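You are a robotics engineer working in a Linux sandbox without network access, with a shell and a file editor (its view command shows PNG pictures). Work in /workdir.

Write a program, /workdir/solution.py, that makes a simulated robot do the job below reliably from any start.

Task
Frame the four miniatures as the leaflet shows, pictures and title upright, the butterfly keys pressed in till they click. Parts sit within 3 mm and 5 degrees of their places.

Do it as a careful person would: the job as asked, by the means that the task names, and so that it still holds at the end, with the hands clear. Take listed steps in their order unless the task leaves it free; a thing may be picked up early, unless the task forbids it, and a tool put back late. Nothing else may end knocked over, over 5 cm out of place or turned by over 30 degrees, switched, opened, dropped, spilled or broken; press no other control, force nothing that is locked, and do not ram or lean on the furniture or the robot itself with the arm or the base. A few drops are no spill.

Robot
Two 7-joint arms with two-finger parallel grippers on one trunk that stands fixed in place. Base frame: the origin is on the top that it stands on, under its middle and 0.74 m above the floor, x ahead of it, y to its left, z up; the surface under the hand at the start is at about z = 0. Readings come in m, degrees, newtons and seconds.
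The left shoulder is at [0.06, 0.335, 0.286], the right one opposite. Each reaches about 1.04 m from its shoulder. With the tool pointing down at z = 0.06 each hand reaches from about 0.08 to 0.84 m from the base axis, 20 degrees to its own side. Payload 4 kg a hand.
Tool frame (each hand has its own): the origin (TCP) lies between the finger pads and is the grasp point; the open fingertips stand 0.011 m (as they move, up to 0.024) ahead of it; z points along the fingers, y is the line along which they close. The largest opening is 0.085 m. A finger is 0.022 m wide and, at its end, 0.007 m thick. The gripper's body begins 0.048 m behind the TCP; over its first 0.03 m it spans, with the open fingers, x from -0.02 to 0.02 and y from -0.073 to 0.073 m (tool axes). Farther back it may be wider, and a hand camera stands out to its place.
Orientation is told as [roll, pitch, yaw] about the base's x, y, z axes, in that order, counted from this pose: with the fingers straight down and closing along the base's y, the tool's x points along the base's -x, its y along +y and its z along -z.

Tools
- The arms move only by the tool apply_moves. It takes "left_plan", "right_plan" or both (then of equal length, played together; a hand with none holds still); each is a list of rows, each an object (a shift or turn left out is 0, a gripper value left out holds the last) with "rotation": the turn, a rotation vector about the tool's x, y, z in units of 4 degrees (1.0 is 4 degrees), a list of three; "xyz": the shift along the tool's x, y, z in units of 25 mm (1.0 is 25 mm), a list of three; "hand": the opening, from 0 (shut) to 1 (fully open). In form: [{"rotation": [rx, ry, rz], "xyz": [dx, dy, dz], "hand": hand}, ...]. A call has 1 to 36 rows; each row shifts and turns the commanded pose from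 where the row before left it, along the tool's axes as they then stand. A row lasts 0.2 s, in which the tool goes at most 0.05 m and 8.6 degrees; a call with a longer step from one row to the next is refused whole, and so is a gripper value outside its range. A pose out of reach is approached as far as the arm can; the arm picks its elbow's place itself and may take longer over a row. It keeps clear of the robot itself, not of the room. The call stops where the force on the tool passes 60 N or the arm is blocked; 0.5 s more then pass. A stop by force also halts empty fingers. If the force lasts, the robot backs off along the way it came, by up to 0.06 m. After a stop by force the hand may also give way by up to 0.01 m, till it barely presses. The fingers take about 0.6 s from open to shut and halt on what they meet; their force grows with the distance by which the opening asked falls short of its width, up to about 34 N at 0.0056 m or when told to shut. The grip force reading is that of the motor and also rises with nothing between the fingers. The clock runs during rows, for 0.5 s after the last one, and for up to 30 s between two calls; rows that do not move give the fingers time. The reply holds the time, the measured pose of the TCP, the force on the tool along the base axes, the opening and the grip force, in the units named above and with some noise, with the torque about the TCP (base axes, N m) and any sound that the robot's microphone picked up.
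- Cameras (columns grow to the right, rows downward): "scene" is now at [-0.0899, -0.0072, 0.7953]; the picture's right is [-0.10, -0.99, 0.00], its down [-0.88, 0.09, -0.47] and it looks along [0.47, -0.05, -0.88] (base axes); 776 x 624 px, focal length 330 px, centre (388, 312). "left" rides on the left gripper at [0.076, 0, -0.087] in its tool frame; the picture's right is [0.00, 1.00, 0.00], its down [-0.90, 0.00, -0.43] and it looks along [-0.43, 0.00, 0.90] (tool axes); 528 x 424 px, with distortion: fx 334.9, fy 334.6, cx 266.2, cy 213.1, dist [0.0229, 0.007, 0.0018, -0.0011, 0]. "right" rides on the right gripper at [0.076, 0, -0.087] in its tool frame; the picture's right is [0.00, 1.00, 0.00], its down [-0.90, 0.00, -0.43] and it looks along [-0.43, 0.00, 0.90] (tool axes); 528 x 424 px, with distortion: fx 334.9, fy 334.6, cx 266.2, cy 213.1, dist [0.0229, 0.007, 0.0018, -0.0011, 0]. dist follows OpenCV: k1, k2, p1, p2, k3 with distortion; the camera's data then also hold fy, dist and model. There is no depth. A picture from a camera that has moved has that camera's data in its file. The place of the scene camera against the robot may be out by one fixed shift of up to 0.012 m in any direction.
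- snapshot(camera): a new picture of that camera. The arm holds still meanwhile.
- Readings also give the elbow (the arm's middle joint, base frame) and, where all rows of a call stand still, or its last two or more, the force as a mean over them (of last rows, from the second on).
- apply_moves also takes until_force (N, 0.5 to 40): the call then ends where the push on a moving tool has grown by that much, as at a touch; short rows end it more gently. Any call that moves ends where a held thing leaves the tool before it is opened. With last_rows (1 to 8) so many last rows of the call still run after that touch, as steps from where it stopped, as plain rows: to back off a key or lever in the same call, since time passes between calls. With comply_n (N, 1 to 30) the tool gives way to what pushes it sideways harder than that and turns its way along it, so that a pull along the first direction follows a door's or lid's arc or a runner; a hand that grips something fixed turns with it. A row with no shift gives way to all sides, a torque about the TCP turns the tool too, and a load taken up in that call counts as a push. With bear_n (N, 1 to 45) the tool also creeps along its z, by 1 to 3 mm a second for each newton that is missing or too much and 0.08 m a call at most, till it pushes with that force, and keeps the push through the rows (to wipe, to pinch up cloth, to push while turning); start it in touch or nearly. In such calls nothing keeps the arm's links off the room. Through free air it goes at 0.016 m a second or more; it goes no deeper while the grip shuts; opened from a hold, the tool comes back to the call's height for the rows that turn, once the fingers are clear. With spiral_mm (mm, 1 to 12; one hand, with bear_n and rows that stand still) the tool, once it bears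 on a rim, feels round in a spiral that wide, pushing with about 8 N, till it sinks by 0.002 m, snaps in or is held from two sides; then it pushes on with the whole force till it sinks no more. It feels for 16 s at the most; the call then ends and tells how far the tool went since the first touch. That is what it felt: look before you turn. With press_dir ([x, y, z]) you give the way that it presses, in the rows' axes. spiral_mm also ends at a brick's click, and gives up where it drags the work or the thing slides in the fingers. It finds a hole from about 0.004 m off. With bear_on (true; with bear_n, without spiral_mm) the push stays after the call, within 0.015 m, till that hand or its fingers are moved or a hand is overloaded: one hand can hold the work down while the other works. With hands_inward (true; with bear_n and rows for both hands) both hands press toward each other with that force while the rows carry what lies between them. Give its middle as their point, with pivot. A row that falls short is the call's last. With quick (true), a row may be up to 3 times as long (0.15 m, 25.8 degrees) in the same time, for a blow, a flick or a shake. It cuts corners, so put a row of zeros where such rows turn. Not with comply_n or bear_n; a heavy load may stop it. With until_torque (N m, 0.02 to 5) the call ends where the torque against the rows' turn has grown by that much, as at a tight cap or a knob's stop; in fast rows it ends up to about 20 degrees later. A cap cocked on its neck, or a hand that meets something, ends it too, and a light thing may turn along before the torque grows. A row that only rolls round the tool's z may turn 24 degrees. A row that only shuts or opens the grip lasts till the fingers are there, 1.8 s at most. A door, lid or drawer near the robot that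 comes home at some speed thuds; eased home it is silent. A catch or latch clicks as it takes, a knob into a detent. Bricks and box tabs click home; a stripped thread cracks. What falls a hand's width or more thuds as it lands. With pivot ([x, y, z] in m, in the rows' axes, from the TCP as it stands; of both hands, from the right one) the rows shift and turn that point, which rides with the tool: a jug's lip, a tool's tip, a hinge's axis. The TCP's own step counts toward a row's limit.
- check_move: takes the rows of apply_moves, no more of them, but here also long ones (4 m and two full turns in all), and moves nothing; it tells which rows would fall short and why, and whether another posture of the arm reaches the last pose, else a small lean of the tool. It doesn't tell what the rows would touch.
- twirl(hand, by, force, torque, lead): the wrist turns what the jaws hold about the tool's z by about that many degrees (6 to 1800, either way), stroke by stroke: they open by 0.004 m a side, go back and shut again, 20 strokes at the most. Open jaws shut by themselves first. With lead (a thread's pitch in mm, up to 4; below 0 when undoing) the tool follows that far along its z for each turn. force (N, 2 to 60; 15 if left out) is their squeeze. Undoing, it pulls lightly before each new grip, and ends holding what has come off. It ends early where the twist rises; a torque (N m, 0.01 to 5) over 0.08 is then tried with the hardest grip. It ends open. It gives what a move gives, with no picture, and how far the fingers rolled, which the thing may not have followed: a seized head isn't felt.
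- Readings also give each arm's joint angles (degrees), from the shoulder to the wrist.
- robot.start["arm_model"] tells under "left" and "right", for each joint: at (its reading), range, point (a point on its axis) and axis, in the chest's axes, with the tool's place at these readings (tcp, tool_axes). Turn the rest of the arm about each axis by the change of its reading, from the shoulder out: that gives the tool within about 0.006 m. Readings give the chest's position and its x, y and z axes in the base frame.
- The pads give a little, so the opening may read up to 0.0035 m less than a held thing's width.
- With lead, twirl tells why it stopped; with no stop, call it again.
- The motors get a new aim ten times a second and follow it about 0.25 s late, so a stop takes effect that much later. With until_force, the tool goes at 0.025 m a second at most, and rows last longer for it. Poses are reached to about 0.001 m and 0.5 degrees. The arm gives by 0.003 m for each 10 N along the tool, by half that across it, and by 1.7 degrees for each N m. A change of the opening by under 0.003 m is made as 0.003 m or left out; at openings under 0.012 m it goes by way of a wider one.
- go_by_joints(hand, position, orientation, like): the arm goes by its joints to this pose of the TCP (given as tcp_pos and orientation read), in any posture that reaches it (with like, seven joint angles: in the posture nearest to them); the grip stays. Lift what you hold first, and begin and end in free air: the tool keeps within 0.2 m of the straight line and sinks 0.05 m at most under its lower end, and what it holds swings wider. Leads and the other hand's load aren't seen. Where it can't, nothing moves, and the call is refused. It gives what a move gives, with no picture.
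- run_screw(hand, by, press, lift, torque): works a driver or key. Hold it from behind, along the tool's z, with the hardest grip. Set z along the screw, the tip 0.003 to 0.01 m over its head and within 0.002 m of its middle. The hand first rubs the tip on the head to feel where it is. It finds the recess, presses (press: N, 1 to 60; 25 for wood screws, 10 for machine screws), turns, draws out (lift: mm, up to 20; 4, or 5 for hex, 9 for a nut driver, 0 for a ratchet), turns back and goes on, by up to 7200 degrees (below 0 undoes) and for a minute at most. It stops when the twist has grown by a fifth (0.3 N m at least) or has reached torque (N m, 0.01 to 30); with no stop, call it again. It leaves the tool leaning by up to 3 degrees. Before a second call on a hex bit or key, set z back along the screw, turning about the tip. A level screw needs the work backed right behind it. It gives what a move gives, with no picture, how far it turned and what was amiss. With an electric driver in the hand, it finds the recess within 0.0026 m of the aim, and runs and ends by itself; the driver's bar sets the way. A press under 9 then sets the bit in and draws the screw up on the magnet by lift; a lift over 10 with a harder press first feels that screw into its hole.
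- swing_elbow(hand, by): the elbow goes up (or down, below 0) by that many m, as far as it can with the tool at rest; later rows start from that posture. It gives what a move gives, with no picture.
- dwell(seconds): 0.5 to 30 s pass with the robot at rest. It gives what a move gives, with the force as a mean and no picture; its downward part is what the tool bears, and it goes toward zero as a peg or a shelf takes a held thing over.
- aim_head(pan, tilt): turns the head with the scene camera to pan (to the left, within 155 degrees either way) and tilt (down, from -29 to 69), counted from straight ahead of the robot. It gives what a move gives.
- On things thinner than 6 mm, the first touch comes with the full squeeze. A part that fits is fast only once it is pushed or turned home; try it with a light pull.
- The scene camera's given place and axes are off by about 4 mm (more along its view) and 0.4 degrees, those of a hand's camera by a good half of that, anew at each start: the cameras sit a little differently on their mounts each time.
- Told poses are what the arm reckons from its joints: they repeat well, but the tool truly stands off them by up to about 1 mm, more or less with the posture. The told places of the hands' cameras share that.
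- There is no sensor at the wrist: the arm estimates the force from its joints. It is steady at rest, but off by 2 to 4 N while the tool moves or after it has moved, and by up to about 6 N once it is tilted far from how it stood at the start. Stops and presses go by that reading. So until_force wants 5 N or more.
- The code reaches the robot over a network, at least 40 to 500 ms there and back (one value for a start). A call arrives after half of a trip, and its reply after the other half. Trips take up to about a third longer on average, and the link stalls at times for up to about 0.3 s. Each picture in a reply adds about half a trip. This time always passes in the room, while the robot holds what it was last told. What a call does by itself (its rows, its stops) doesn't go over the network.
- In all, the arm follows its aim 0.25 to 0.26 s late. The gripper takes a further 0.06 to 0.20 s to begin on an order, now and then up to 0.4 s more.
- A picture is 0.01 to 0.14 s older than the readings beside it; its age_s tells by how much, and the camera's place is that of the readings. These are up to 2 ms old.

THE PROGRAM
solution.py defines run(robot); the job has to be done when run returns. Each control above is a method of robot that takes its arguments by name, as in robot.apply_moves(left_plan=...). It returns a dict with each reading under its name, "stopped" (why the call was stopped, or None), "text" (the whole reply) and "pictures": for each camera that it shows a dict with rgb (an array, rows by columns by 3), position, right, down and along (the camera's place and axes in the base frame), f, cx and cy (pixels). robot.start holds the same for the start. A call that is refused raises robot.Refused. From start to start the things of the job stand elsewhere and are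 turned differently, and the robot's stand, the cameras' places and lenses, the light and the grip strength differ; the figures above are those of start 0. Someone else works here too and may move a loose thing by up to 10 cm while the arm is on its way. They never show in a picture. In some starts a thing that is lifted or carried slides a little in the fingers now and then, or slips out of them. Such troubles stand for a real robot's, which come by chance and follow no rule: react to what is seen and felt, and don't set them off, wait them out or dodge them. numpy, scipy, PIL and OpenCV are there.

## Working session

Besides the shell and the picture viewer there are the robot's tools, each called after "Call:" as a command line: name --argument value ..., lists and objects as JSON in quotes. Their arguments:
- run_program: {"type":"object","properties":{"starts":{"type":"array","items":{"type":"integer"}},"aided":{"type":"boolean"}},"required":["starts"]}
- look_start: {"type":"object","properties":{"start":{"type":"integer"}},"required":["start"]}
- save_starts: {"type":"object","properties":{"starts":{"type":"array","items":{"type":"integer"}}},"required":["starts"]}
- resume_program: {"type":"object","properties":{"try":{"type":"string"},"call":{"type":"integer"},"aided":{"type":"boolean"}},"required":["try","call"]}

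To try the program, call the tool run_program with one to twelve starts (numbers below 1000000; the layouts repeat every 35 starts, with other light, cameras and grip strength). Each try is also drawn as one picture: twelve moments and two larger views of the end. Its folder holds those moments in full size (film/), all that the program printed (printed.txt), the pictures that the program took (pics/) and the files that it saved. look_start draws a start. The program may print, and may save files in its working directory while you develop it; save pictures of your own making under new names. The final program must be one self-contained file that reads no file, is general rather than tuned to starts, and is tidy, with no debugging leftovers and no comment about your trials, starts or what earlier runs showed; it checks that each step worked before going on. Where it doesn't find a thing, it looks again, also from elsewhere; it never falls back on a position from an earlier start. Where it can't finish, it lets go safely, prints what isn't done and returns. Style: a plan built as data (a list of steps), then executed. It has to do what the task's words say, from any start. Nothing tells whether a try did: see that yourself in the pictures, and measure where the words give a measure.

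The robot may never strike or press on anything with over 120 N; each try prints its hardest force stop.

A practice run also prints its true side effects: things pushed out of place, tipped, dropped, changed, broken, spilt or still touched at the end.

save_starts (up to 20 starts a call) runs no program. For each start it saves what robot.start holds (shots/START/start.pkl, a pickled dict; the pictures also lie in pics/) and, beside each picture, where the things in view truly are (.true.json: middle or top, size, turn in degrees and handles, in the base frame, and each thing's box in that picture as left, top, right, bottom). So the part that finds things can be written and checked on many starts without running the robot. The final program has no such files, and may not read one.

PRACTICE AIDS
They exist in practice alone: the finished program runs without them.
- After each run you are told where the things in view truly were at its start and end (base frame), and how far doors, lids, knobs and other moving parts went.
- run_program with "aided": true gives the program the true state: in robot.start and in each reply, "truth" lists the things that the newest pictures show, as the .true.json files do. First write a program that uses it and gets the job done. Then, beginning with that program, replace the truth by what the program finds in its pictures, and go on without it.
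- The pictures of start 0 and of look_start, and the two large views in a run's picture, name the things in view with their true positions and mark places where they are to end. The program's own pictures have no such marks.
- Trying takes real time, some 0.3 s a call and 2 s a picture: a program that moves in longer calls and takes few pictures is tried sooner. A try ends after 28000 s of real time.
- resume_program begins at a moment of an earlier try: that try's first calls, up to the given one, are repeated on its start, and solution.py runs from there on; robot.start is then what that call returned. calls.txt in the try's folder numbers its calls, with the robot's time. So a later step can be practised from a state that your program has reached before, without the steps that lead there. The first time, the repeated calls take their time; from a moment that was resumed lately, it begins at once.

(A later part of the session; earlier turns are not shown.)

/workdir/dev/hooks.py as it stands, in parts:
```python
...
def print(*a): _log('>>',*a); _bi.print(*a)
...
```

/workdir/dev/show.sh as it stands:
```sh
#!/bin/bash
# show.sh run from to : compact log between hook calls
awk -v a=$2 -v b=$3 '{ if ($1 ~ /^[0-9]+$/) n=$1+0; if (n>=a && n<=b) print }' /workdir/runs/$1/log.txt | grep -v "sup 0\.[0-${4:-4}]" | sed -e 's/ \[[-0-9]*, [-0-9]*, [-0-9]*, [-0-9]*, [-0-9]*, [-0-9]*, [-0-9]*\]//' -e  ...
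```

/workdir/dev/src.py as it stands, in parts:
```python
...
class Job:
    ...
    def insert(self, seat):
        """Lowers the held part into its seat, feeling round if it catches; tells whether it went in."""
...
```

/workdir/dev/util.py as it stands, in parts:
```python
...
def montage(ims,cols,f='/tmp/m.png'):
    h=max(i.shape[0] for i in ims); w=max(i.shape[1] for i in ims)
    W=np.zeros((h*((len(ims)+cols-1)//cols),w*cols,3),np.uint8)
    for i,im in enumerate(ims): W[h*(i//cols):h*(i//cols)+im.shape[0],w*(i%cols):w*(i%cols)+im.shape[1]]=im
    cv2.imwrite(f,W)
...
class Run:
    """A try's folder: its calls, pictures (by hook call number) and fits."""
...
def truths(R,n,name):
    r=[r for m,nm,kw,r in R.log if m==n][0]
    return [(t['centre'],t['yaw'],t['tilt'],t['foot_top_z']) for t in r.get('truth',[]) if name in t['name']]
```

```bash
cd /workdir; cat runs/010_start3/printed.txt | head -40; dev/show.sh 010_start3 62 92 5
```

```text
fit the blue miniature: the blue miniature is no longer where it was
fit the pinned moulding: the moulding is no longer where it was
fit the pinned moulding: no moulding is to be found
fit the pinned moulding: no moulding is to be found
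fit the pinned moulding: the moulding slipped out of the fingers
fit the top left key: the butterfly key slipped out of the fingers
fit the top left key: the fingers did not close on the butterfly key
fit the bottom right key: the fingers met something beside the butterfly key
fit the bottom right key: the fingers met something beside the butterfly key
fit the bottom right key: the butterfly key is out of reach
fit the bottom right key: the fingers met something beside the butterfly key
fit the bottom right key: the fingers met something beside the butterfly key
fit the bottom right key: the fingers met something beside the butterfly key
fit the bottom right key: the fingers met something beside the butterfly key
fit the bottom right key: the fingers met something beside the butterfly key
Not done: fit the bottom right key; press the bottom right key; fit the title plate; look over the frame
calls 917 sim 2018.3 real 2850
62 apply l t 155.3 [308.8,164.8,39.5] [-0.1,-0.3,-0.4] F [0.7,0.7,0.8] w 60.7 0.1 
63 apply l t 156.7 [308.5,165.1,74.4] [-0.1,-0.4,-0.4] F [0,0.6,-2.0] w 60.7 0.1 
64 apply l t 157.8 [309.3,165.7,134.6] [0.1,-0.1,-0.4] F [0.3,0.7,0.2] w 85.1 0.1 
65 snapshot left
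 fit sits MINIATURE [309.09,165.35,14.96,-0.16,0.01,-90.41] d [0.18,-0.46,0.01,-0.16,0,-0.03] sup 0.87 seen 1.00
66 go_by l t 163.4 [435.8,354.9,118.9] [0.2,0.2,120.1] F [-1.2,-1.2,1.2] w 85.1 0.0 
67 snapshot left
 fit inspect MOULDING [516.0,341.83,0,0,0,-95.83] d [1.25,-0.6,0,0,0,-0.26] sup 0.76 seen 0.71
 fit spot MINIATURE [434.49,355.9,0,0,0,28.38] d [0.57,0.06,0,0,0,4.38] sup 0.82 seen 1.00
68 apply l t 165.6 [434.6,356.0,50.2] [0.4,0.2,118.6] F [-0.4,-0.3,1.2] w 69.2 0.0 
69 snapshot left
>> fit the blue miniature: the blue miniature is no longer where it was
70 apply l t 167.4 [434.5,356.1,78.8] [0.2,0.2,118.6] F [-0.4,1.0,-1.8] w 69.2 0.0 
71 apply l t 168.9 [434.6,356.1,78.7] [0.3,0.2,118.6] F [-0.2,0.8,-1.9] w 85.1 0.1 
72 go_by l t 170.2 [434.6,355.8,119.6] [0,0.3,118.4] F [-1.3,2.5,-1.2] w 85.1 0.0 
73 snapshot left
 fit inspect MOULDING [515.94,342.28,0,0,0,-95.75] d [-0.44,-0.11,0,0,0,0.08] sup 0.71 seen 0.72
 fit spot MINIATURE [417.08,415.05,0,0,0,27.15] d [-0.32,0.31,0,0,0,3.15] sup 0.82 seen 1.00
74 go_by l t 172.5 [416.9,415.0,119.4] [0.1,0.1,117.2] F [-0.1,1.1,-0.6] w 85.1 0.1 
75 snapshot left
 fit inspect MOULDING [516.04,341.79,-0.01,0,0,-95.73] d [0.48,0.15,0,0,0,0.02] sup 0.83 seen 0.45
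 fit inspect KEY [355.59,477.98,0,0,0,83.23] d [0.37,0.41,0,0,0,-6.77] sup 0.96 seen 1.00
 fit spot MINIATURE [416.99,415.13,0,0,0,26.99] d [-0.05,0.11,0,0,0,2.99] sup 0.79 seen 1.00
76 apply l t 174.8 [417.0,415.0,50.0] [0.1,-0.1,117.1] F [-2.1,2.8,-0.4] w 69.2 0.1 
77 snapshot left
 fit pick MINIATURE [416.55,415.31,0,0,0,-153.43] d [0.31,-0.35,0,0,0,-0.42] sup 0.82 seen 1.00
78 apply l {uf8.0} t 178.0 [417.2,415.0,24.5] [0,0,116.6] F [-1.4,0.9,1.6] w 69.2 0.1 
79 apply l t 179.9 [416.2,415.0,24.9] [0,0,116.6] F [-1.6,0.5,0.2] w 55.9 42.5 
80 apply l t 181.7 [416.0,414.6,85.0] [-0.1,-0.1,116.7] F [1.3,0.5,-1.0] w 55.9 41.9 
81 go_by l t 188.7 [309.3,93.8,94.4] [-0.1,0.1,179.5] F [-0.4,0.7,-1.1] w 55.9 42.0 
82 snapshot left
 fit held_pose group [308.32,93.42,69.45,-0.1,0.17,179.52] d [0.91,0.44,-0.05,0,0.07,0.02] sup 0.74 seen 0.74
 fit measure group [309.45,92.91,15.05,0.02,-0.02,-90.38] d [0.92,0.43,0.04,0.02,-0.02,-0.02] sup 0.86 seen 0.43
83 apply l t 190.3 [310.0,93.5,62.9] [-0.2,0.1,179.5] F [-0.5,1.1,0.9] w 55.9 42.3 
84 apply l {uf8.0} t 193.3 [310.4,92.8,39.9] [-0.1,0.1,179.5] F [-0.8,0.3,-0.4] w 55.9 42.3 touch 
85 apply l t 195.2 [310.4,93.0,39.9] [-0.1,0.1,179.5] F [-0.5,0.7,-0.8] w 60.7 0.0 
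86 apply l t 196.6 [310.5,93.3,75.4] [-0.1,0.1,179.5] F [0.4,0.7,-0.8] w 60.7 0.1 
87 apply l t 197.7 [309.2,93.4,134.8] [-0.1,0.3,179.5] F [-1.4,-0.5,-1.3] w 85.1 0.0 
88 snapshot left
 fit sits MINIATURE [310.09,93.24,15.57,-0.15,-0.03,-90.59] d [-0.33,0.64,0.53,-0.17,0,-0.21] sup 0.86 seen 1.00
89 go_by l t 202.3 [428.0,-178.2,161.5] [0.3,0,-176.0] F [-2.1,3.3,-0.4] w 85.1 0.1 
90 snapshot left
 fit inspect MOULDING [242.27,-275.31,0,0,0,2.16] d [-1.93,-2.8,0,0,0,-1.84] sup 0.91 seen 0.70
 fit spot MOULDING [402.44,-182.72,0,0,0,5.45] d [-0.67,-1.02,0,0,0,-0.55] sup 0.83 seen 1.00
 fit spot MOULDING [277.1,-274.03,0,0,0,-177.8] d [-0.15,0.11,0,0,0,-0.8] sup 0.61 seen 0.89
91 go_by l t 212.0 [513.4,317.2,161.4] [-0.1,0.1,84.3] F [0.6,-1.0,0.3] w 85.1 0.1 
92 snapshot left
 fit spot MOULDING [516.31,343.29,0,0,0,-95.77] d [-1.52,0.12,0,0,0,0.23] sup 0.86 seen 1.00
```

```bash
cd /workdir; cat > /tmp/a.py <<'E'
import sys; sys.path.insert(0,'/workdir/dev')
from util import *
R=Run('010_start6')
print([ (n) for n in sorted(R.file) if 260<n<325])
ims=[]
for n in (281,296,309,313,317,323):
    ims.append(cv2.imread(R.file[n]))
montage(ims,3)
for n in (281,309,313): print(truths(R,n,'plate'))
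E
python3 /tmp/a.py; dev/show.sh 010_start6 262 281 3 | cut -c1-150; dev/show.sh 010_start6 308 320 0 | grep -v askew
```

```text
[263, 273, 275, 277, 279, 281, 284, 291, 293, 296, 309, 311, 313, 315, 317, 319, 321, 323]
[([0.614, -0.375, 0.005], 144.0, 0, [0.0, 0.009])]
[([0.485, -0.391, 0.005], 0.0, 0, [0.0, 0.009])]
[([0.485, -0.391, 0.005], 0.0, 0, [0.0, 0.009])]
262 apply l t 511.4 [248.0,-165.8,136.9] [-0.2,0.1,44.8] F [-1.8,-1.2,0.9] w 85.3 0.0 
263 snapshot left
 fit sits KEY [248.2,-166.15,28.46,-0.02,0,135.25] d [-0.22,0.08,-0.05,-0.02,0,0.24] sup 0.97 seen 1.00
264 apply l t 513.7 [248.0,-165.7,136.6] [-0.2,0.1,44.8] F [-1.7,-1.2,0.9] w 0.0 29.6 
265 go_by l t 514.9 [249.0,-166.4,86.1] [0,0,44.9] F [0.4,0,1.2] w 0.0 30.1 
266 apply l {uf22} t 518.3 [249.8,-166.9,64.0] [-0.3,0,44.9] F [-0.8,0.1,2.8] w 0.0 27.3 touch {'heard': 'snap'}
267 apply l t 519.2 [248.6,-166.3,85.5] [0,0,44.9] F [-0.4,-0.1,1.2] w 0.0 29.9 
268 go_by l t 522.6 [540.4,355.0,235.6] [-3.5,-4.3,148.3] F [-0.2,-0.8,-0.1] w 0.0 30.2 
269 go_by l t 525.1 [412.6,592.9,363.0] [-2.2,-1.5,-160.6] F [0.2,-1.2,-0.6] w 0.0 30.2 
270 go_by l t 527.5 [192.6,697.0,370.0] [0.2,0,-109.8] F [0,-0.7,0.5] w 0.0 29.9 
271 apply r t 529.2 [193.6,-696.6,369.1] [-0.1,0.1,109.9] F [2.3,0.2,0.2] w 85.3 0.0 
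272 go_by r t 533.3 [618.3,-376.7,106.7] [-0.1,0,144.0] F [0.8,-1.6,-0.7] w 85.3 0.0 
273 snapshot right
 fit spot PLATE [613.61,-374.51,-0.01,0,0,144.16] d [0.13,0.49,-0.01,0,0,0.16] sup 0.79 seen 1.00
274 go_by r t 537.4 [193.3,-696.7,370.2] [0.1,0.1,110.0] F [1.7,-0.3,-0.7] w 85.3 0.0 
275 snapshot scene
276 go_by r t 543.0 [617.6,-376.4,105.9] [0,-0.3,144.2] F [0.8,-0.5,-0.1] w 85.3 0.1 
277 snapshot right
 fit spot PLATE [612.97,-374.51,0,0,0,144.44] d [-0.17,0.28,0,0,0,0.44] sup 0.74 seen 1.00
278 go_by r t 546.2 [595.6,-351.7,137.6] [0,9.9,180.0] F [0.4,-0.2,-1.8] w 85.3 0.1 
279 snapshot right
280 apply r t 547.6 [595.8,-401.4,137.9] [-0.2,9.9,180.0] F [2.4,0,0.2] w 85.3 0.1 
281 snapshot right
 fit spot_askew PLATE [613.96,-374.81,-1.22,-2.92,0.95,144.32] d [0.25,-0.28,-1.22,-2.92,0.95,0.32] sup 0.99 seen 1.00
 fit spot_askew PLATE [616.88,-373.71,6.83,-10.15,3.2,144.71] d [-1.86,-3.01,7.87,-7.24,2.23,0.51] sup 0.82 seen 1.00
 fit spot_askew PLATE [614.01,-374.79,-1.06,-3.04,1.21,144.37] d [2.07,2.25,-13.06,-3.04,1.21,0.37] sup 0.99 seen 1.00
 fit spot_askew PLATE [616.88,-373.71,6.83,-10.16,3.21,144.71] d [-1.88,-2.97,7.71,-7.12,1.98,0.45] sup 0.82 seen 1.00
 fit spot_askew PLATE [617.17,-367.42,26.88,-20.75,3.3,144.8] d [0.68,-2.93,1.88,-20.75,3.3,0.8] sup 0.79 seen 1.00
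 fit spot_askew PLATE [615.08,-372.06,7.91,-10.82,0.21,144.19] d [0.13,11.4,-15.99,9.99,-2.67,-1.67] sup 0.80 seen 1.00
 fit spot_askew PLATE [615.85,-371.2,12.11,-13.19,3.75,144.89] d [-1.43,3.93,-24.89,-13.19,3.75,0.89] sup 0.84 seen 1.00
 fit spot_askew PLATE [616.78,-373.63,6.79,-10.22,3.81,144.8] d [-1.81,2.65,-4.98,2.98,0.08,-0.07] sup 0.82 seen 1.00
308 go_by r t 606.2 [485.1,-390.0,106.5] [0.2,0.2,179.8] F [-0.3,-1.9,-0.9] w 85.3 0.1 
309 snapshot right
 fit spot PLATE [506.64,-390.8,0,0,0,-0.36] d [-2.36,0.39,0,0,0,-0.36] sup 0.60 seen 1.00
 fit spot PLATE [462.44,-390.6,0,0,0,-0.19] d [3.44,0.58,0,0,0,-0.19] sup 0.50 seen 1.00
310 go_by r t 610.0 [192.9,-697.0,370.8] [-0.1,0.1,109.7] F [4.2,0.2,-0.1] w 85.3 0.1 
311 snapshot scene
312 go_by r t 614.3 [485.7,-389.6,106.4] [-0.1,0,180.0] F [2.2,-0.4,0.3] w 85.3 0.0 
313 snapshot right
 fit spot PLATE [506.7,-390.14,0,0,0,-0.43] d [-2.3,0.05,0,0,0,-0.43] sup 0.55 seen 1.00
 fit spot PLATE [462.61,-389.96,0,0,0,-0.11] d [3.61,0.23,0,0,0,-0.11] sup 0.49 seen 1.00
314 go_by r t 616.5 [463.6,-365.7,138.2] [0.2,9.8,179.8] F [1.7,-1.1,-1.6] w 85.3 0.1 
315 snapshot right
316 apply r t 618.0 [464.3,-415.8,137.8] [0,9.7,179.8] F [1.0,1.3,-2.1] w 85.3 0.1 
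317 snapshot right
318 go_by r t 621.2 [485.0,-390.6,106.2] [-0.1,-0.1,179.8] F [0.4,-1.4,0.5] w 85.3 0.0 
319 snapshot right
 fit spot PLATE [508.41,-391.03,0,0,0,-0.48] d [-2.14,-0.48,0,0,0,-0.48] sup 0.58 seen 1.00
320 go_by r t 623.4 [477.5,-404.8,137.7] [0.1,9.9,179.8] F [0.6,-0.5,-2.0] w 85.3 0.1 
```

View /tmp/m.png

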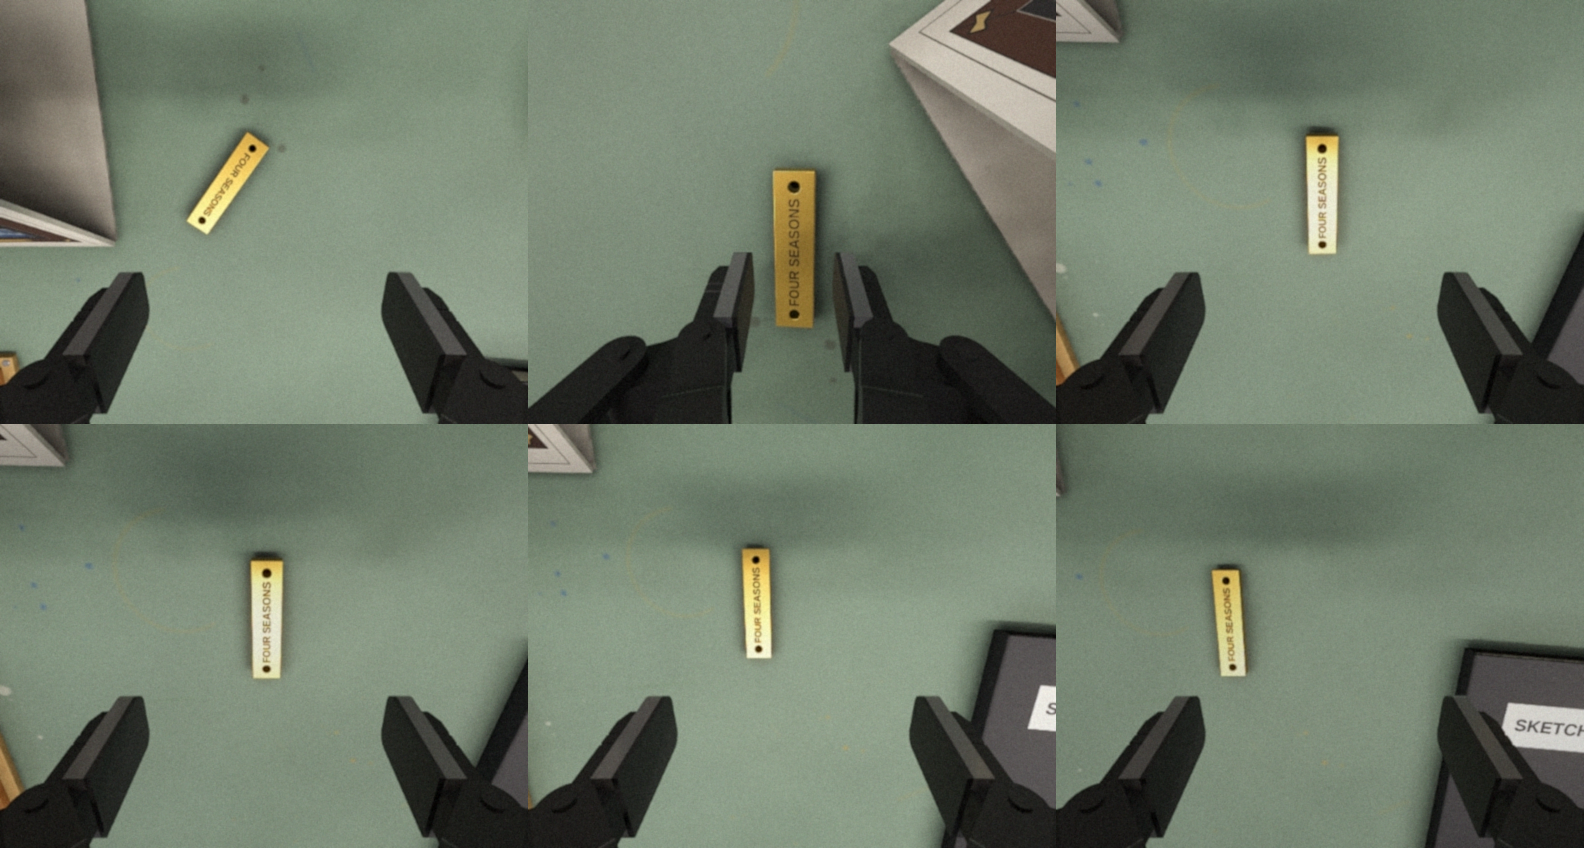

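```bash
cd /workdir; cat > /tmp/a.py <<'E'
import sys; sys.path.insert(0,'/workdir/dev')
from util import *
R=Run('010_start3')
ns=[ (n) for n in sorted(R.file) if 88<n<112]; print(ns)
ims=[]
for n in ns[:9]:
    im=cv2.imread(R.file[n]); im=cv2.resize(im,(528,424)); cv2.putText(im,str(n),(4,18),0,0.6,(255,255,255),2); ims.append(im)
montage(ims,3)
for n in ns[:6]: print(n,truths(R,n,'mould'))
E
python3 /tmp/a.py; dev/show.sh 010_start3 92 112 5 | grep -v askew| cut -c1-150
```

```text
[90, 92, 94, 97, 100, 103, 105, 107, 109, 111]
90 [([0.243, -0.275, 0.016], 3.0, 0, [0.0, 0.031]), ([0.208, 0.458, 0.011], 41.0, 0, [0.0, 0.022]), ([0.402, -0.182, 0.011], 6.0, 0, [0.0, 0.022]), ([0.516, 0.343, 0.011], -95.0, 0, [0.0, 0.022])]
92 [([0.243, -0.275, 0.016], 3.0, 0, [0.0, 0.031]), ([0.208, 0.458, 0.011], 41.0, 0, [0.0, 0.022]), ([0.402, -0.182, 0.011], 6.0, 0, [0.0, 0.022]), ([0.516, 0.343, 0.011], -95.0, 0, [0.0, 0.022])]
94 [([0.243, -0.275, 0.016], 3.0, 0, [0.0, 0.031]), ([0.208, 0.458, 0.011], 41.0, 0, [0.0, 0.022]), ([0.402, -0.182, 0.011], 6.0, 0, [0.0, 0.022]), ([0.516, 0.343, 0.011], -95.0, 0, [0.0, 0.022])]
97 [([0.243, -0.275, 0.016], 3.0, 0, [0.0, 0.031]), ([0.208, 0.458, 0.011], 41.0, 0, [0.0, 0.022]), ([0.402, -0.182, 0.011], 6.0, 0, [0.0, 0.022]), ([0.516, 0.343, 0.011], -95.0, 0, [0.0, 0.022])]
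100 [([0.243, -0.275, 0.016], 3.0, 0, [0.0, 0.031]), ([0.208, 0.458, 0.011], 41.0, 0, [0.0, 0.022]), ([0.402, -0.182, 0.011], 6.0, 0, [0.0, 0.022]), ([0.516, 0.343, 0.011], -95.0, 0, [0.0, 0.022])]
103 [([0.243, -0.275, 0.016], 3.0, 0, [0.0, 0.031]), ([0.208, 0.458, 0.011], 41.0, 0, [0.0, 0.022]), ([0.402, -0.182, 0.011], 6.0, 0, [0.0, 0.022]), ([0.516, 0.343, 0.011], -95.0, 0, [0.0, 0.022])]
92 snapshot left
 fit spot MOULDING [516.31,343.29,0,0,0,-95.77] d [-1.52,0.12,0,0,0,0.23] sup 0.86 seen 1.00
93 go_by l t 219.5 [250.7,489.0,157.9] [0,-10.1,-135.9] F [2.8,2.8,-0.9] w 85.1 0.0 
94 snapshot left
 fit spot MOULDING [207.77,458.59,0,0,0,40.95] d [0.71,0,0,0,0,-1.05] sup 0.68 seen 1.00
95 go_by l t 225.3 [518.6,201.7,166.9] [1.1,-6.1,-156.5] F [-1.9,1.7,2.3] w 85.1 0.1 
96 go_by l t 229.2 [267.5,-274.3,161.2] [-0.2,-0.2,-177.8] F [-0.6,0.8,0.0] w 85.1 0.1 
97 snapshot left
 fit inspect MOULDING [403.11,-183.28,0,0,0,5.25] d [0.61,-0.62,0,0,0,-0.2] sup 0.86 seen 0.36
 fit spot MOULDING [242.76,-274.84,0,0,0,2.18] d [0.52,0.45,0,0,0,-0.82] sup 0.76 seen 1.00
98 go_by l t 234.2 [590.9,325.4,273.1] [-3.1,1.2,-146.4] F [-0.5,-1.8,0.4] w 85.1 0.0 
99 go_by l t 238.4 [193.5,696.3,370.1] [-0.1,0.1,-110.2] F [1.5,1.7,0.5] w 85.1 0.0 
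100 snapshot scene
101 go_by r t 245.2 [480.8,-314.1,279.5] [-0.2,0.4,-148.3] F [1.0,-0.9,1.1] w 85.1 0.1 
102 go_by r t 248.0 [142.8,91.8,173.3] [0.1,10.1,-45.0] F [0.1,0.1,1.1] w 85.1 0.0 
103 snapshot right
104 apply r t 249.6 [178.2,127.2,173.6] [-0.1,10.2,-45.1] F [0.6,-1.2,0.8] w 85.1 0.1 
105 snapshot right
106 go_by r t 255.1 [171.9,242.6,160.8] [-0.1,24.9,-44.9] F [0.2,-0.1,1.7] w 85.1 0.0 
107 snapshot right
108 apply r t 256.7 [206.8,277.4,160.8] [-0.2,24.8,-44.9] F [-2.4,0.1,0.8] w 85.1 0.0 
109 snapshot right
110 go_by r t 263.7 [168.9,-75.8,173.6] [-0.2,10.0,0.1] F [1.6,0.3,0.7] w 85.1 0.1 
111 snapshot right
112 apply r t 265.3 [168.5,-25.5,173.3] [-0.4,10.1,0.1] F [0.2,-1.4,0.1] w 85.1 0.1 
```

View /tmp/m.png

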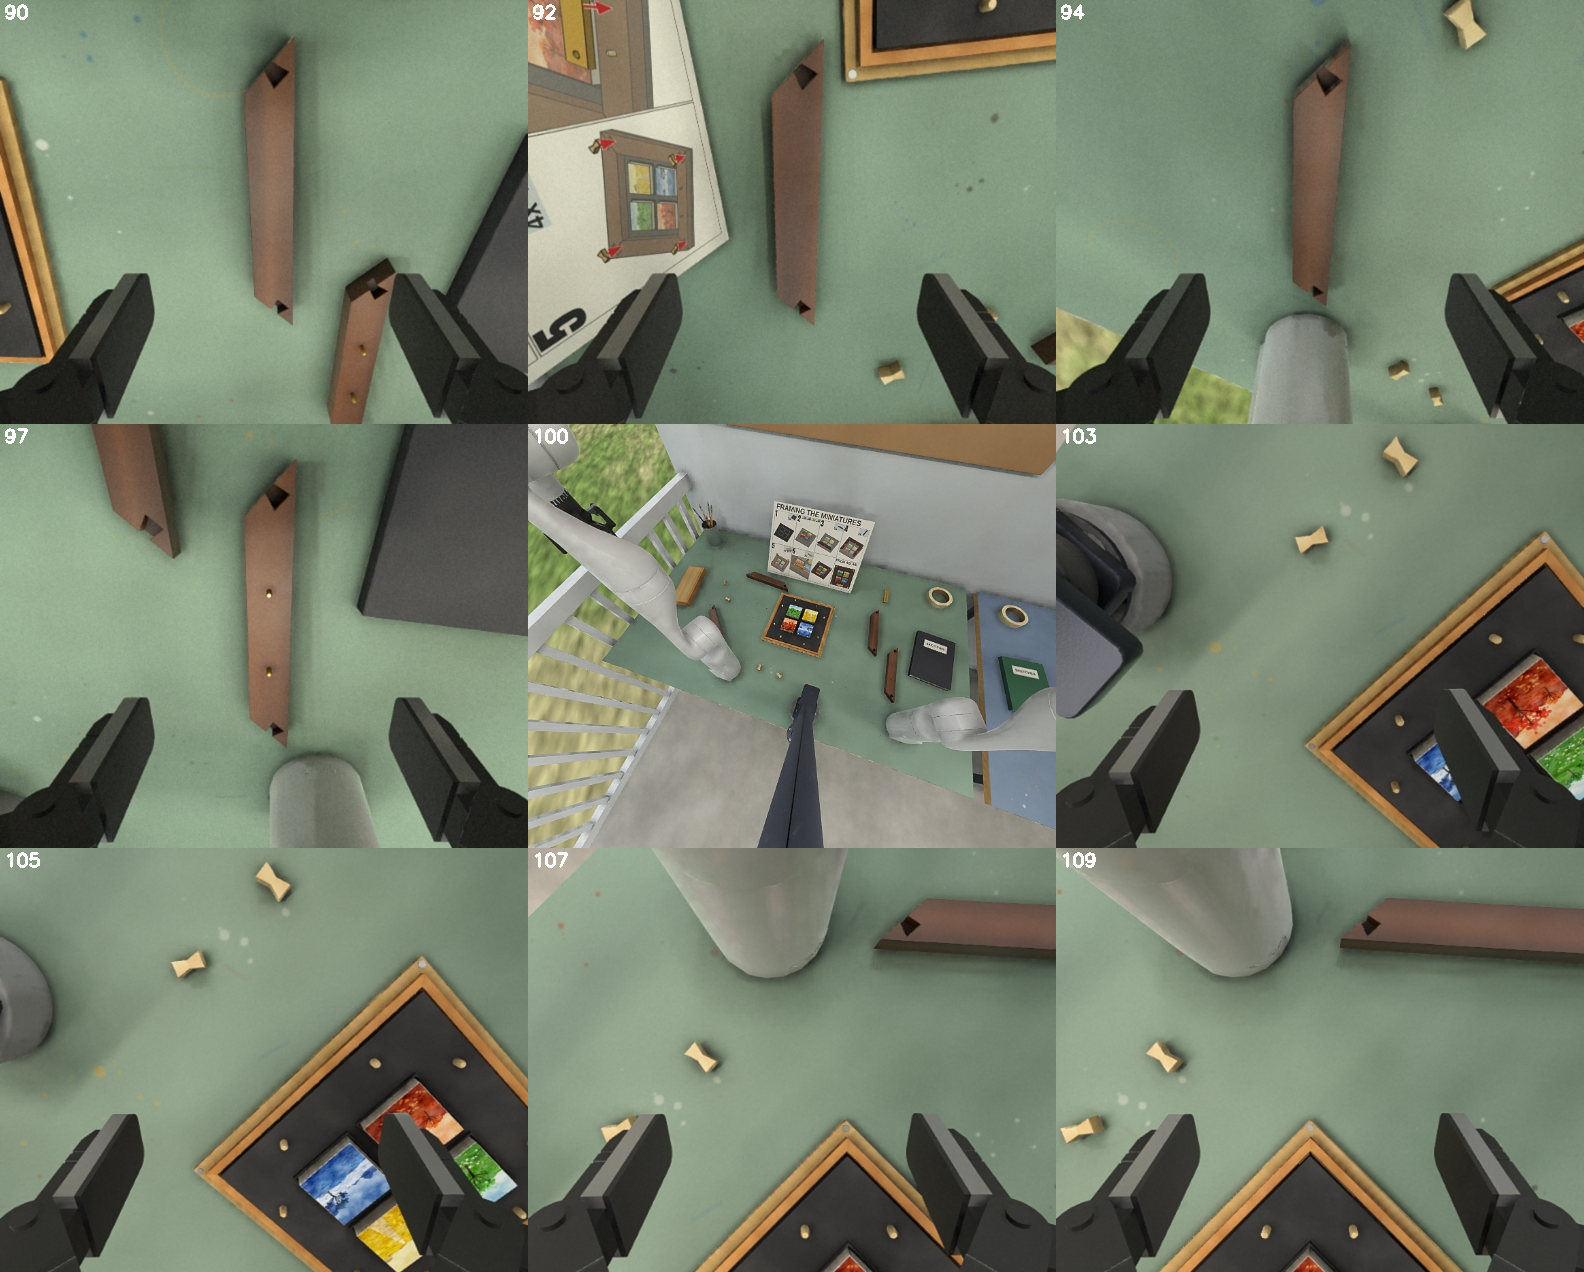

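```bash
cd /workdir; grep -c "slipped" runs/0{08,09,10}*/printed.txt; cat > /tmp/a.py <<'E'
import sys; sys.path.insert(0,'/workdir/dev')
from util import *
R=Run('010_start3')
ns=[n for n in sorted(R.file) if n>735]
for n in ns[:30]:
    ts=truths(R,n,'key'); print(n,[(np.round(np.array(c)*1000).astype(int).tolist(),y,t,f) for c,y,t,f in ts if f[0]<0.02])
E
python3 /tmp/a.py; dev/show.sh 010_start3 738 760 6 | grep -v askew| cut -c1-150;  dev/show.sh 010_start3 815 826 6 | cut -c1-150
```

```text
runs/008_start0/printed.txt:1
runs/008_start1/printed.txt:0
runs/008_start4/printed.txt:0
runs/009_start0/printed.txt:0
runs/010_start1/printed.txt:3
runs/010_start2/printed.txt:0
runs/010_start3/printed.txt:2
runs/010_start4/printed.txt:2
runs/010_start5/printed.txt:0
runs/010_start6/printed.txt:0
runs/010_start7/printed.txt:0
runs/010_start8/printed.txt:0
738 [([100, 215, 7], 139.0, 0, [0.0, 0.013]), ([95, 132, 7], -159.0, 0, [0.0, 0.013]), ([438, 537, 7], 157.0, 0, [0.0, 0.013])]
740 [([100, 215, 7], 139.0, 0, [0.0, 0.013]), ([95, 132, 7], -159.0, 0, [0.0, 0.013]), ([438, 537, 7], 157.0, 0, [0.0, 0.013])]
747 [([129, 266, 7], -123.0, 0, [0.0, 0.013]), ([95, 132, 7], -159.0, 0, [0.0, 0.013]), ([438, 537, 7], 157.0, 0, [0.0, 0.013])]
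749 [([129, 266, 7], -123.0, 0, [0.0, 0.013]), ([95, 132, 7], -159.0, 0, [0.0, 0.013]), ([438, 537, 7], 157.0, 0, [0.0, 0.013])]
752 [([129, 266, 7], -123.0, 0, [0.0, 0.013]), ([95, 132, 7], -159.0, 0, [0.0, 0.013]), ([438, 537, 7], 157.0, 0, [0.0, 0.013])]
759 [([129, 266, 7], -123.0, 0, [0.0, 0.013]), ([95, 132, 7], -159.0, 0, [0.0, 0.013]), ([438, 537, 7], 157.0, 0, [0.0, 0.013])]
761 [([129, 266, 7], -123.0, 0, [0.0, 0.013]), ([95, 132, 7], -159.0, 0, [0.0, 0.013]), ([438, 537, 7], 157.0, 0, [0.0, 0.013])]
768 [([129, 266, 7], -123.0, 0, [0.0, 0.013]), ([95, 132, 7], -159.0, 0, [0.0, 0.013]), ([438, 537, 7], 157.0, 0, [0.0, 0.013])]
770 [([129, 266, 7], -123.0, 0, [0.0, 0.013]), ([95, 132, 7], -159.0, 0, [0.0, 0.013]), ([438, 537, 7], 157.0, 0, [0.0, 0.013])]
775 [([129, 266, 7], -123.0, 0, [0.0, 0.013]), ([95, 132, 7], -159.0, 0, [0.0, 0.013])]
781 [([129, 266, 7], -123.0, 0, [0.0, 0.013]), ([95, 132, 7], -159.0, 0, [0.0, 0.013])]
791 [([129, 266, 7], -123.0, 0, [0.0, 0.013]), ([95, 132, 7], -159.0, 0, [0.0, 0.013])]
793 [([129, 266, 7], -123.0, 0, [0.0, 0.013]), ([95, 132, 7], -159.0, 0, [0.0, 0.013])]
798 [([129, 266, 7], -123.0, 0, [0.0, 0.013])]
805 [([129, 266, 7], -123.0, 0, [0.0, 0.013])]
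813 [([129, 266, 7], -123.0, 0, [0.0, 0.013])]
819 [([129, 266, 7], -123.0, 0, [0.0, 0.013])]
821 [([129, 266, 7], -123.0, 0, [0.0, 0.013])]
826 [([129, 266, 7], -123.0, 0, [0.0, 0.013])]
828 [([129, 266, 7], -123.0, 0, [0.0, 0.013])]
830 [([129, 266, 7], -123.0, 0, [0.0, 0.013])]
833 [([129, 266, 7], -123.0, 0, [0.0, 0.013])]
835 [([129, 266, 7], -123.0, 0, [0.0, 0.013])]
842 [([129, 266, 7], -123.0, 0, [0.0, 0.013])]
844 [([129, 266, 7], -123.0, 0, [0.0, 0.013])]
849 [([129, 266, 7], -123.0, 0, [0.0, 0.013])]
854 [([129, 266, 7], -123.0, 0, [0.0, 0.013])]
856 [([129, 266, 7], -123.0, 0, [0.0, 0.013])]
861 [([129, 266, 7], -123.0, 0, [0.0, 0.013])]
863 [([129, 266, 7], -123.0, 0, [0.0, 0.013])]
738 snapshot right
 fit inspect KEY [95.28,132.02,0,0,0,65.57] d [-1.01,2.55,0,0,0,5.57] sup 0.92 seen 1.00
 fit spot KEY [100.34,215.62,0,0,0,3.42] d [0.34,0.01,0,0,0,3.42] sup 0.93 seen 1.00
 fit spot KEY [95.28,132.02,0,0,0,65.61] d [0.48,-0.13,0,0,0,-4.39] sup 0.92 seen 1.00
739 apply r t 1658.6 [100.7,208.0,58.7] [0,19.9,-86.7] F [0.3,-0.2,0.5] w 34.8 0.0 
740 snapshot right
 fit pick KEY [100.64,215.64,0,0,0,3.41] d [0.3,0,0,0,0,-0.01] sup 0.87 seen 1.00
741 apply r {uf8.0} t 1661.8 [102.2,207.4,31.2] [0,20.0,-86.8] F [1.8,0,0.8] w 34.8 0.0 
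742 apply r t 1663.9 [101.2,207.0,31.7] [0,20.0,-86.8] F [1.9,0.1,1.0] w 21.8 42.7 
743 apply r t 1665.7 [100.9,207.5,91.8] [0,20.0,-86.8] F [0.8,-0.2,0.5] w 21.8 43.3 
744 go_by r t 1667.4 [297.2,225.1,89.0] [0,19.3,-116.1] F [4.5,-1.8,0.1] w 0.0 34.5 stopped (right hand): the held thing left the tool; the commanded 
>> fit the top left key: the butterfly key slipped out of the fingers
745 apply r t 1669.2 [289.6,228.1,89.4] [-0.1,19.4,-115.5] F [2.4,-1.7,1.5] w 85.1 0.2 
746 go_by r t 1671.2 [268.7,236.4,124.7] [0.1,10.2,-135.0] F [1.6,1.1,2.3] w 85.1 0.1 
747 snapshot right
748 apply r t 1672.8 [304.2,200.4,125.1] [-0.1,10.3,-135.0] F [2.0,1.1,0.8] w 85.1 0.0 
749 snapshot right
750 go_by r t 1677.1 [325.2,202.3,147.8] [5.8,-2.5,178.9] F [1.1,1.2,1.3] w 85.1 0.0 
751 apply r t 1678.3 [323.1,197.4,96.0] [5.7,-2.4,179.0] F [1.9,0.4,1.1] w 34.8 0.1 
752 snapshot right
753 apply r {uf8.0} t 1681.5 [321.7,192.1,69.2] [5.9,-1.8,174.9] F [2.6,-0.9,-0.2] w 34.8 0.0 
754 apply r t 1683.0 [321.8,192.1,69.0] [5.9,-1.8,174.9] F [2.5,-0.8,0.2] w 0.0 34.6 
755 apply r t 1684.6 [321.8,192.1,69.0] [5.9,-1.8,174.9] F [2.5,-0.8,0.2] w 34.8 0.1 
>> fit the top left key: the fingers did not close on the butterfly key
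756 apply r t 1685.8 [321.8,192.1,88.1] [5.8,-1.8,174.9] F [1.3,-0.9,-0.6] w 34.8 0.0 
757 apply r t 1687.3 [321.9,192.2,87.2] [5.9,-1.8,174.9] F [1.4,-0.8,-0.5] w 85.1 0.2 
758 go_by r t 1689.1 [300.5,214.0,124.7] [0.2,10.1,-180.0] F [1.6,0.1,0.9] w 85.1 0.1 
759 snapshot right
760 apply r t 1690.7 [300.1,163.6,124.1] [0.1,10.1,180.0] F [1.4,-0.1,0.9] w 85.1 0.0 
815 go_by r t 1807.9 [444.6,-573.8,317.2] [0.3,-0.8,129.0] F [1.4,0.7,-0.3] w 85.1 0.1 
816 go_by r t 1809.7 [531.6,-441.2,342.1] [0.5,-1.4,138.1] F [0.7,-0.3,-0.5] w 85.1 0.1 
817 go_by r t 1811.5 [570.4,-279.9,247.7] [0.7,-1.7,147.3] F [1.7,-0.5,-0.4] w 85.1 0.0 
818 go_by r t 1815.3 [147.4,265.4,110.3] [-0.1,-10.1,180.0] F [1.5,-1.8,-0.1] w 85.1 0.0 
819 snapshot right
 fit spot KEY [128.27,265.72,0,0,0,101.6] d [0.06,-0.28,0,0,0,1.6] sup 0.90 seen 1.00
820 apply r t 1817.3 [137.7,267.3,65.7] [0.1,-18.8,-169.9] F [0.5,1.6,0.8] w 34.8 0.1 
821 snapshot right
 fit pick KEY [128.52,265.72,0,0,0,101.78] d [-0.05,-0.25,0,0,0,0.18] sup 0.79 seen 1.00
822 apply r {uf8.0} t 1820.5 [138.1,266.7,38.1] [0.1,-18.8,-170.0] F [1.2,0.1,0.1] w 34.8 0.1 
>> fit the bottom right key: the fingers met something beside the butterfly key
823 apply r t 1822.8 [138.2,267.0,84.5] [0.1,-18.8,-170.0] F [0.9,-0.2,1.0] w 34.8 0.1 
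824 apply r t 1824.8 [138.1,267.4,84.0] [0.1,-18.8,-169.6] F [1.5,-0.3,0.7] w 84.7 0.2 
825 go_by r t 1828.7 [161.1,269.6,124.8] [0.2,-10.0,135.1] F [1.8,0.1,0.0] w 84.7 0.0 
826 snapshot right
```

```bash
cd /workdir; grep -E "^82[02] " runs/010_start3/log.txt; cat > /tmp/a.py <<'E'
import sys; sys.path.insert(0,'/workdir/dev')
from util import *
R=Run('010_start3')
print([r['text'] for n,nm,kw,r in R.log if n in(820,822)])
montage([cv2.imread(R.file[n]) for n in (747,749,752,819,821,830)],3)
for n in (738,747,819): 
    print([t for m,nm,kw,r in R.log if m==n for t in r['truth'] if 'key' in t['name']])
E
python3 /tmp/a.py | cut -c1-1500;  dev/show.sh 010_start3 747 749 5 | cut -c1-150; grep -h -B3 "slipped" runs/0{08,10}*/log.txt | grep -v " fit " | cut -c1-110
```

```text
820 apply r  t 1817.3 [137.7, 267.3, 65.7] [0.1, -18.8, -169.9] F [0.5, 1.6, 0.8] w 34.8 0.1 [63, 62, -28, 58, 8, 71, -71]  
822 apply r {'until_force': 8.0} t 1820.5 [138.1, 266.7, 38.1] [0.1, -18.8, -170.0] F [1.2, 0.1, 0.1] w 34.8 0.1 [63, 64, -28, 59, 8, 68, -71]  
["time_s: 1817.3\nleft_tcp_pos: [0.1934, 0.697, 0.3697]\nleft_orientation: [-0.1, 0.1, -110.2]\nleft_wrist_force: [0.4, -0.5, 0.1]\nleft_torque: [0.1, 0.05, -0.05]\nleft_grip_width: 0.0\nleft_finger_force: 34.4\nleft_joint angles: [-67.0, 10.4, 3.9, 83.4, -0.6, 86.2, 1.1]\nleft_elbow: [0.0851, 0.4018, 0.7]\nright_tcp_pos: [0.1377, 0.2673, 0.0657]\nright_orientation: [0.1, -18.8, -169.9]\nright_wrist_force: [0.5, 1.6, 0.8]\nright_torque: [-0.28, -0.15, -0.12]\nright_grip_width: 0.0348\nright_finger_force: 0.1\nright_joint angles: [62.7, 62.3, -28.3, 57.6, 7.8, 70.9, -71.4]\nright_elbow: [0.235, -0.0029, 0.4839]\nright hand out of reach, approached as far as the arm can: row 3 (row 3: the arm would meet the robot's body; short by 0.007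 m and 2.0 degrees)\nright joints allow a turn about the tool's z of: [100.0, -10.0]\nchest position: [0.0, 0.0001, 0.2859]\nchest axes: [[1.0, 0.0, 0.0], [0.0, 1.0, 0.0], [0.0, 0.0, 1.0]]\nhead pan, tilt: [18.8, 63.7]", "time_s: 1820.5\nleft_tcp_pos: [0.1934, 0.697, 0.3696]\nleft_orientation: [-0.1, 0.1, -110.2]\nleft_wrist_force: [0.4, -0.4, 0.0]\nleft_torque: [0.09, 0.05, -0.04]\nleft_grip_width: 0.0\nleft_finger_force: 34.5\nleft_joint angles: [-67.0, 10.4, 3.9, 83.4, -0.6, 86.2, 1.1]\nleft_elbow: [0.0851, 0.4018, 0.7]\nright_tcp_pos: [0.1381, 0.2667, 0.0381]\nright_orientation: [0.1, -18.8, -170.0]\nright_wrist_force: [1.2, 0.1, 0.1]\nright_torque: [0.0, 0.07, -0.19]\nright_grip_width: 0.0348\nright_finger_force: 0.1\nright_joint angles: [62.
[{'name': 'butterfly key', 'centre': [0.1, 0.215, 0.007], 'size': [0.024, 0.024, 0.013], 'yaw': 139.0, 'tilt': 0, 'foot_top_z': [0.0, 0.013]}, {'name': 'butterfly key', 'centre': [0.095, 0.132, 0.007], 'size': [0.024, 0.024, 0.013], 'yaw': -159.0, 'tilt': 0, 'foot_top_z': [0.0, 0.013]}, {'name': 'butterfly key', 'centre': [0.441, 0.033, 0.034], 'size': [0.024, 0.024, 0.013], 'yaw': -1.0, 'tilt': 0, 'foot_top_z': [0.027, 0.04]}, {'name': 'butterfly key', 'centre': [0.438, 0.537, 0.007], 'size': [0.024, 0.024, 0.013], 'yaw': 157.0, 'tilt': 0, 'foot_top_z': [0.0, 0.013]}]
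[{'name': 'butterfly key', 'centre': [0.129, 0.266, 0.007], 'size': [0.024, 0.024, 0.013], 'yaw': -123.0, 'tilt': 0, 'foot_top_z': [0.0, 0.013]}, {'name': 'butterfly key', 'centre': [0.095, 0.132, 0.007], 'size': [0.024, 0.024, 0.013], 'yaw': -159.0, 'tilt': 0, 'foot_top_z': [0.0, 0.013]}, {'name': 'butterfly key', 'centre': [0.441, 0.033, 0.034], 'size': [0.024, 0.024, 0.013], 'yaw': -1.0, 'tilt': 0, 'foot_top_z': [0.027, 0.04]}, {'name': 'butterfly key', 'centre': [0.438, 0.537, 0.007], 'size': [0.024, 0.024, 0.013], 'yaw': 157.0, 'tilt': 0, 'foot_top_z': [0.0, 0.013]}]
[{'name': 'butterfly key', 'centre': [0.129, 0.266, 0.007], 'size': [0.024, 0.024, 0.013], 'yaw': -123.0, 'tilt': 0, 'foot_top_z': [0.0, 0.013]}, {'name': 'butterfly key', 'centre': [0.249, 0.226, 0.034], 'size': [0.024, 0.024, 0.013], 'yaw': -180.0, 'tilt': 0, 'foot_top_z': [0.027, 0.04]}, {'name': 'butterfly key', 'centre': [0.441, 0.225, 0.034], 'size': [0.024, 0.024, 0.013], 'yaw': 90.0, 'tilt': 0, 'foot_top_z': [0.027, 0.04]}]
747 snapshot right
748 apply r t 1672.8 [304.2,200.4,125.1] [-0.1,10.3,-135.0] F [2.0,1.1,0.8] w 85.1 0.0 
749 snapshot right
 fit spot_askew KEY [233.68,259.49,8.34,6.32,0.45,11.95] d [-0.97,1.15,-3.66,6.32,0.45,1.95] sup 0.62 seen 1.00
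 fit spot_askew KEY [244.39,255.0,31.54,-24.51,-2.55,13.87] d [2.71,-5.07,6.54,-24.51,-2.55,3.87] sup 0.60 seen 1.00
 fit spot_askew KEY [321.01,197.2,48.15,0.51,-1.09,90.04] d [4.68,0.83,11.15,0.51,-1.09,0.04] sup 0.61 seen 1.00
 fit spot_askew KEY [318.66,178.67,56.33,6.85,-5.05,123.88] d [13.84,-4.33,19.33,6.85,-5.05,3.88] sup 0.60 seen 0.85
 fit spot_askew KEY [316.56,179.16,53.97,16.12,-7.07,119.62] d [1.36,1.17,-2.64,8.91,-2.53,-3.96] sup 0.60 seen 0.94
23 apply r  t 80.8 [499.8, 205.3, 24.4] [0.1, -0.1, -116.2] F [-0.9, 0.6, -0.7] w 55.9 33.5 [45, 71, -20, 38, 
24 apply r  t 82.6 [499.4, 205.0, 84.3] [0.1, -0.1, -116.2] F [-0.7, 0.6, 0.4] w 55.9 33.1 [46, 68, -20, 35, 1
25 go_by r  t 87.0 [444.9, 54.2, 95.8] [0.6, 0.1, -38.4] F [-1.3, 0.1, 0.4] w 48.8 0.0 [28, 47, -30, 82, 26, 5
>> not done: the green miniature slipped out of the fingers
--
123 apply r {'until_force': 8.0} t 252.3 [323.3, -382.4, 30.3] [0.0, 0.2, -177.5] F [-1.3, -0.2, 0.8] w 45.3 0
124 apply r  t 254.1 [323.0, -382.5, 31.1] [0.2, 0.1, -177.4] F [-0.4, 0.3, 0.6] w 32.1 26.3 [-32, 34, -27, 13
125 apply r  t 255.6 [323.7, -382.5, 91.1] [0.0, 0.1, -177.5] F [-0.7, 0.3, -0.3] w 0.0 19.7 [-48, 26, -48, 13
--
229 apply l  t 444.7 [448.5, 257.8, 29.6] [0.0, -0.3, 137.0] F [0.3, -0.7, 0.3] w 21.9 25.8 [-10, 42, -30, 115
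230 apply l  t 446.2 [448.5, 257.9, 89.9] [0.0, -0.3, 137.1] F [0.5, 0.8, 0.0] w 21.9 25.7 [-15, 36, -37, 113,
231 go_by l  t 448.1 [404.1, 172.3, 88.9] [-0.3, -0.2, 136.4] F [0.7, 1.4, -0.7] w 0.0 18.5 [-2, 34, -38, 116,
--
241 apply l  t 461.9 [426.6, 179.8, 28.7] [1.7, -18.6, -129.9] F [-2.0, -0.7, -2.0] w 21.9 25.6 [-9, 46, -27, 
242 apply l  t 463.4 [426.3, 180.7, 89.4] [1.8, -18.5, -129.9] F [-0.6, -0.4, -0.6] w 21.9 25.8 [-12, 39, -31,
243 go_by l  t 466.5 [426.1, 179.7, 85.9] [1.1, -10.6, 172.3] F [-0.8, 0.4, -0.6] w 0.0 21.2 [2, 39, -27, 103,
--
589 apply l {'until_force': 8.0} t 1347.8 [271.4, -110.2, 30.4] [-0.1, -0.1, 179.7] F [-0.5, 0.0, -0.3] w 45.1
590 apply l  t 1349.3 [271.4, -110.3, 30.6] [-0.1, -0.1, 179.7] F [0.0, -0.6, -0.4] w 31.8 42.6 [49, 47, -24, 
591 apply l  t 1350.9 [270.4, -110.4, 85.6] [0.0, -0.1, 179.7] F [-0.3, 2.7, -1.2] w 0.0 34.5 [47, 42, -27, 95
--
742 apply r  t 1663.9 [101.2, 207.0, 31.7] [0.0, 20.0, -86.8] F [1.9, 0.1, 1.0] w 21.8 42.7 [68, 45, -23, 108,
743 apply r  t 1665.7 [100.9, 207.5, 91.8] [0.0, 20.0, -86.8] F [0.8, -0.2, 0.5] w 21.8 43.3 [61, 40, -34, 106
744 go_by r  t 1667.4 [297.2, 225.1, 89.0] [0.0, 19.3, -116.1] F [4.5, -1.8, 0.1] w 0.0 34.5 [50, 45, -29, 92,
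--
47 apply r  t 110.3 [351.2, -427.4, 24.3] [-0.1, -0.3, 138.5] F [0.4, 0.9, 1.5] w 56.2 40.4 [-37, 36, -25, 132
48 apply r  t 111.9 [351.3, -427.0, 84.5] [-0.1, -0.2, 138.6] F [-0.1, 0.2, -0.3] w 56.2 40.7 [-48, 29, -39, 1
49 go_by r  t 120.3 [388.0, -125.3, 94.1] [-0.2, -0.1, -11.9] F [0.3, -0.9, -0.8] w 0.0 32.8 [6, 34, -37, 114,
--
329 apply l  t 609.3 [247.9, -163.8, 62.0] [-0.9, 3.7, 44.1] F [-1.6, -0.1, 2.5] w 21.8 41.0 [51, 48, -28, 90,
330 apply l  t 610.5 [247.9, -164.0, 93.8] [-0.8, 3.8, 44.2] F [-1.8, -0.1, -1.3] w 21.8 41.2 [50, 45, -30, 88
331 go_by l  t 614.4 [171.5, -145.5, 93.0] [-0.1, 9.7, 89.1] F [-1.3, -1.0, 0.6] w 0.0 29.2 [54, 38, -32, 105,
```

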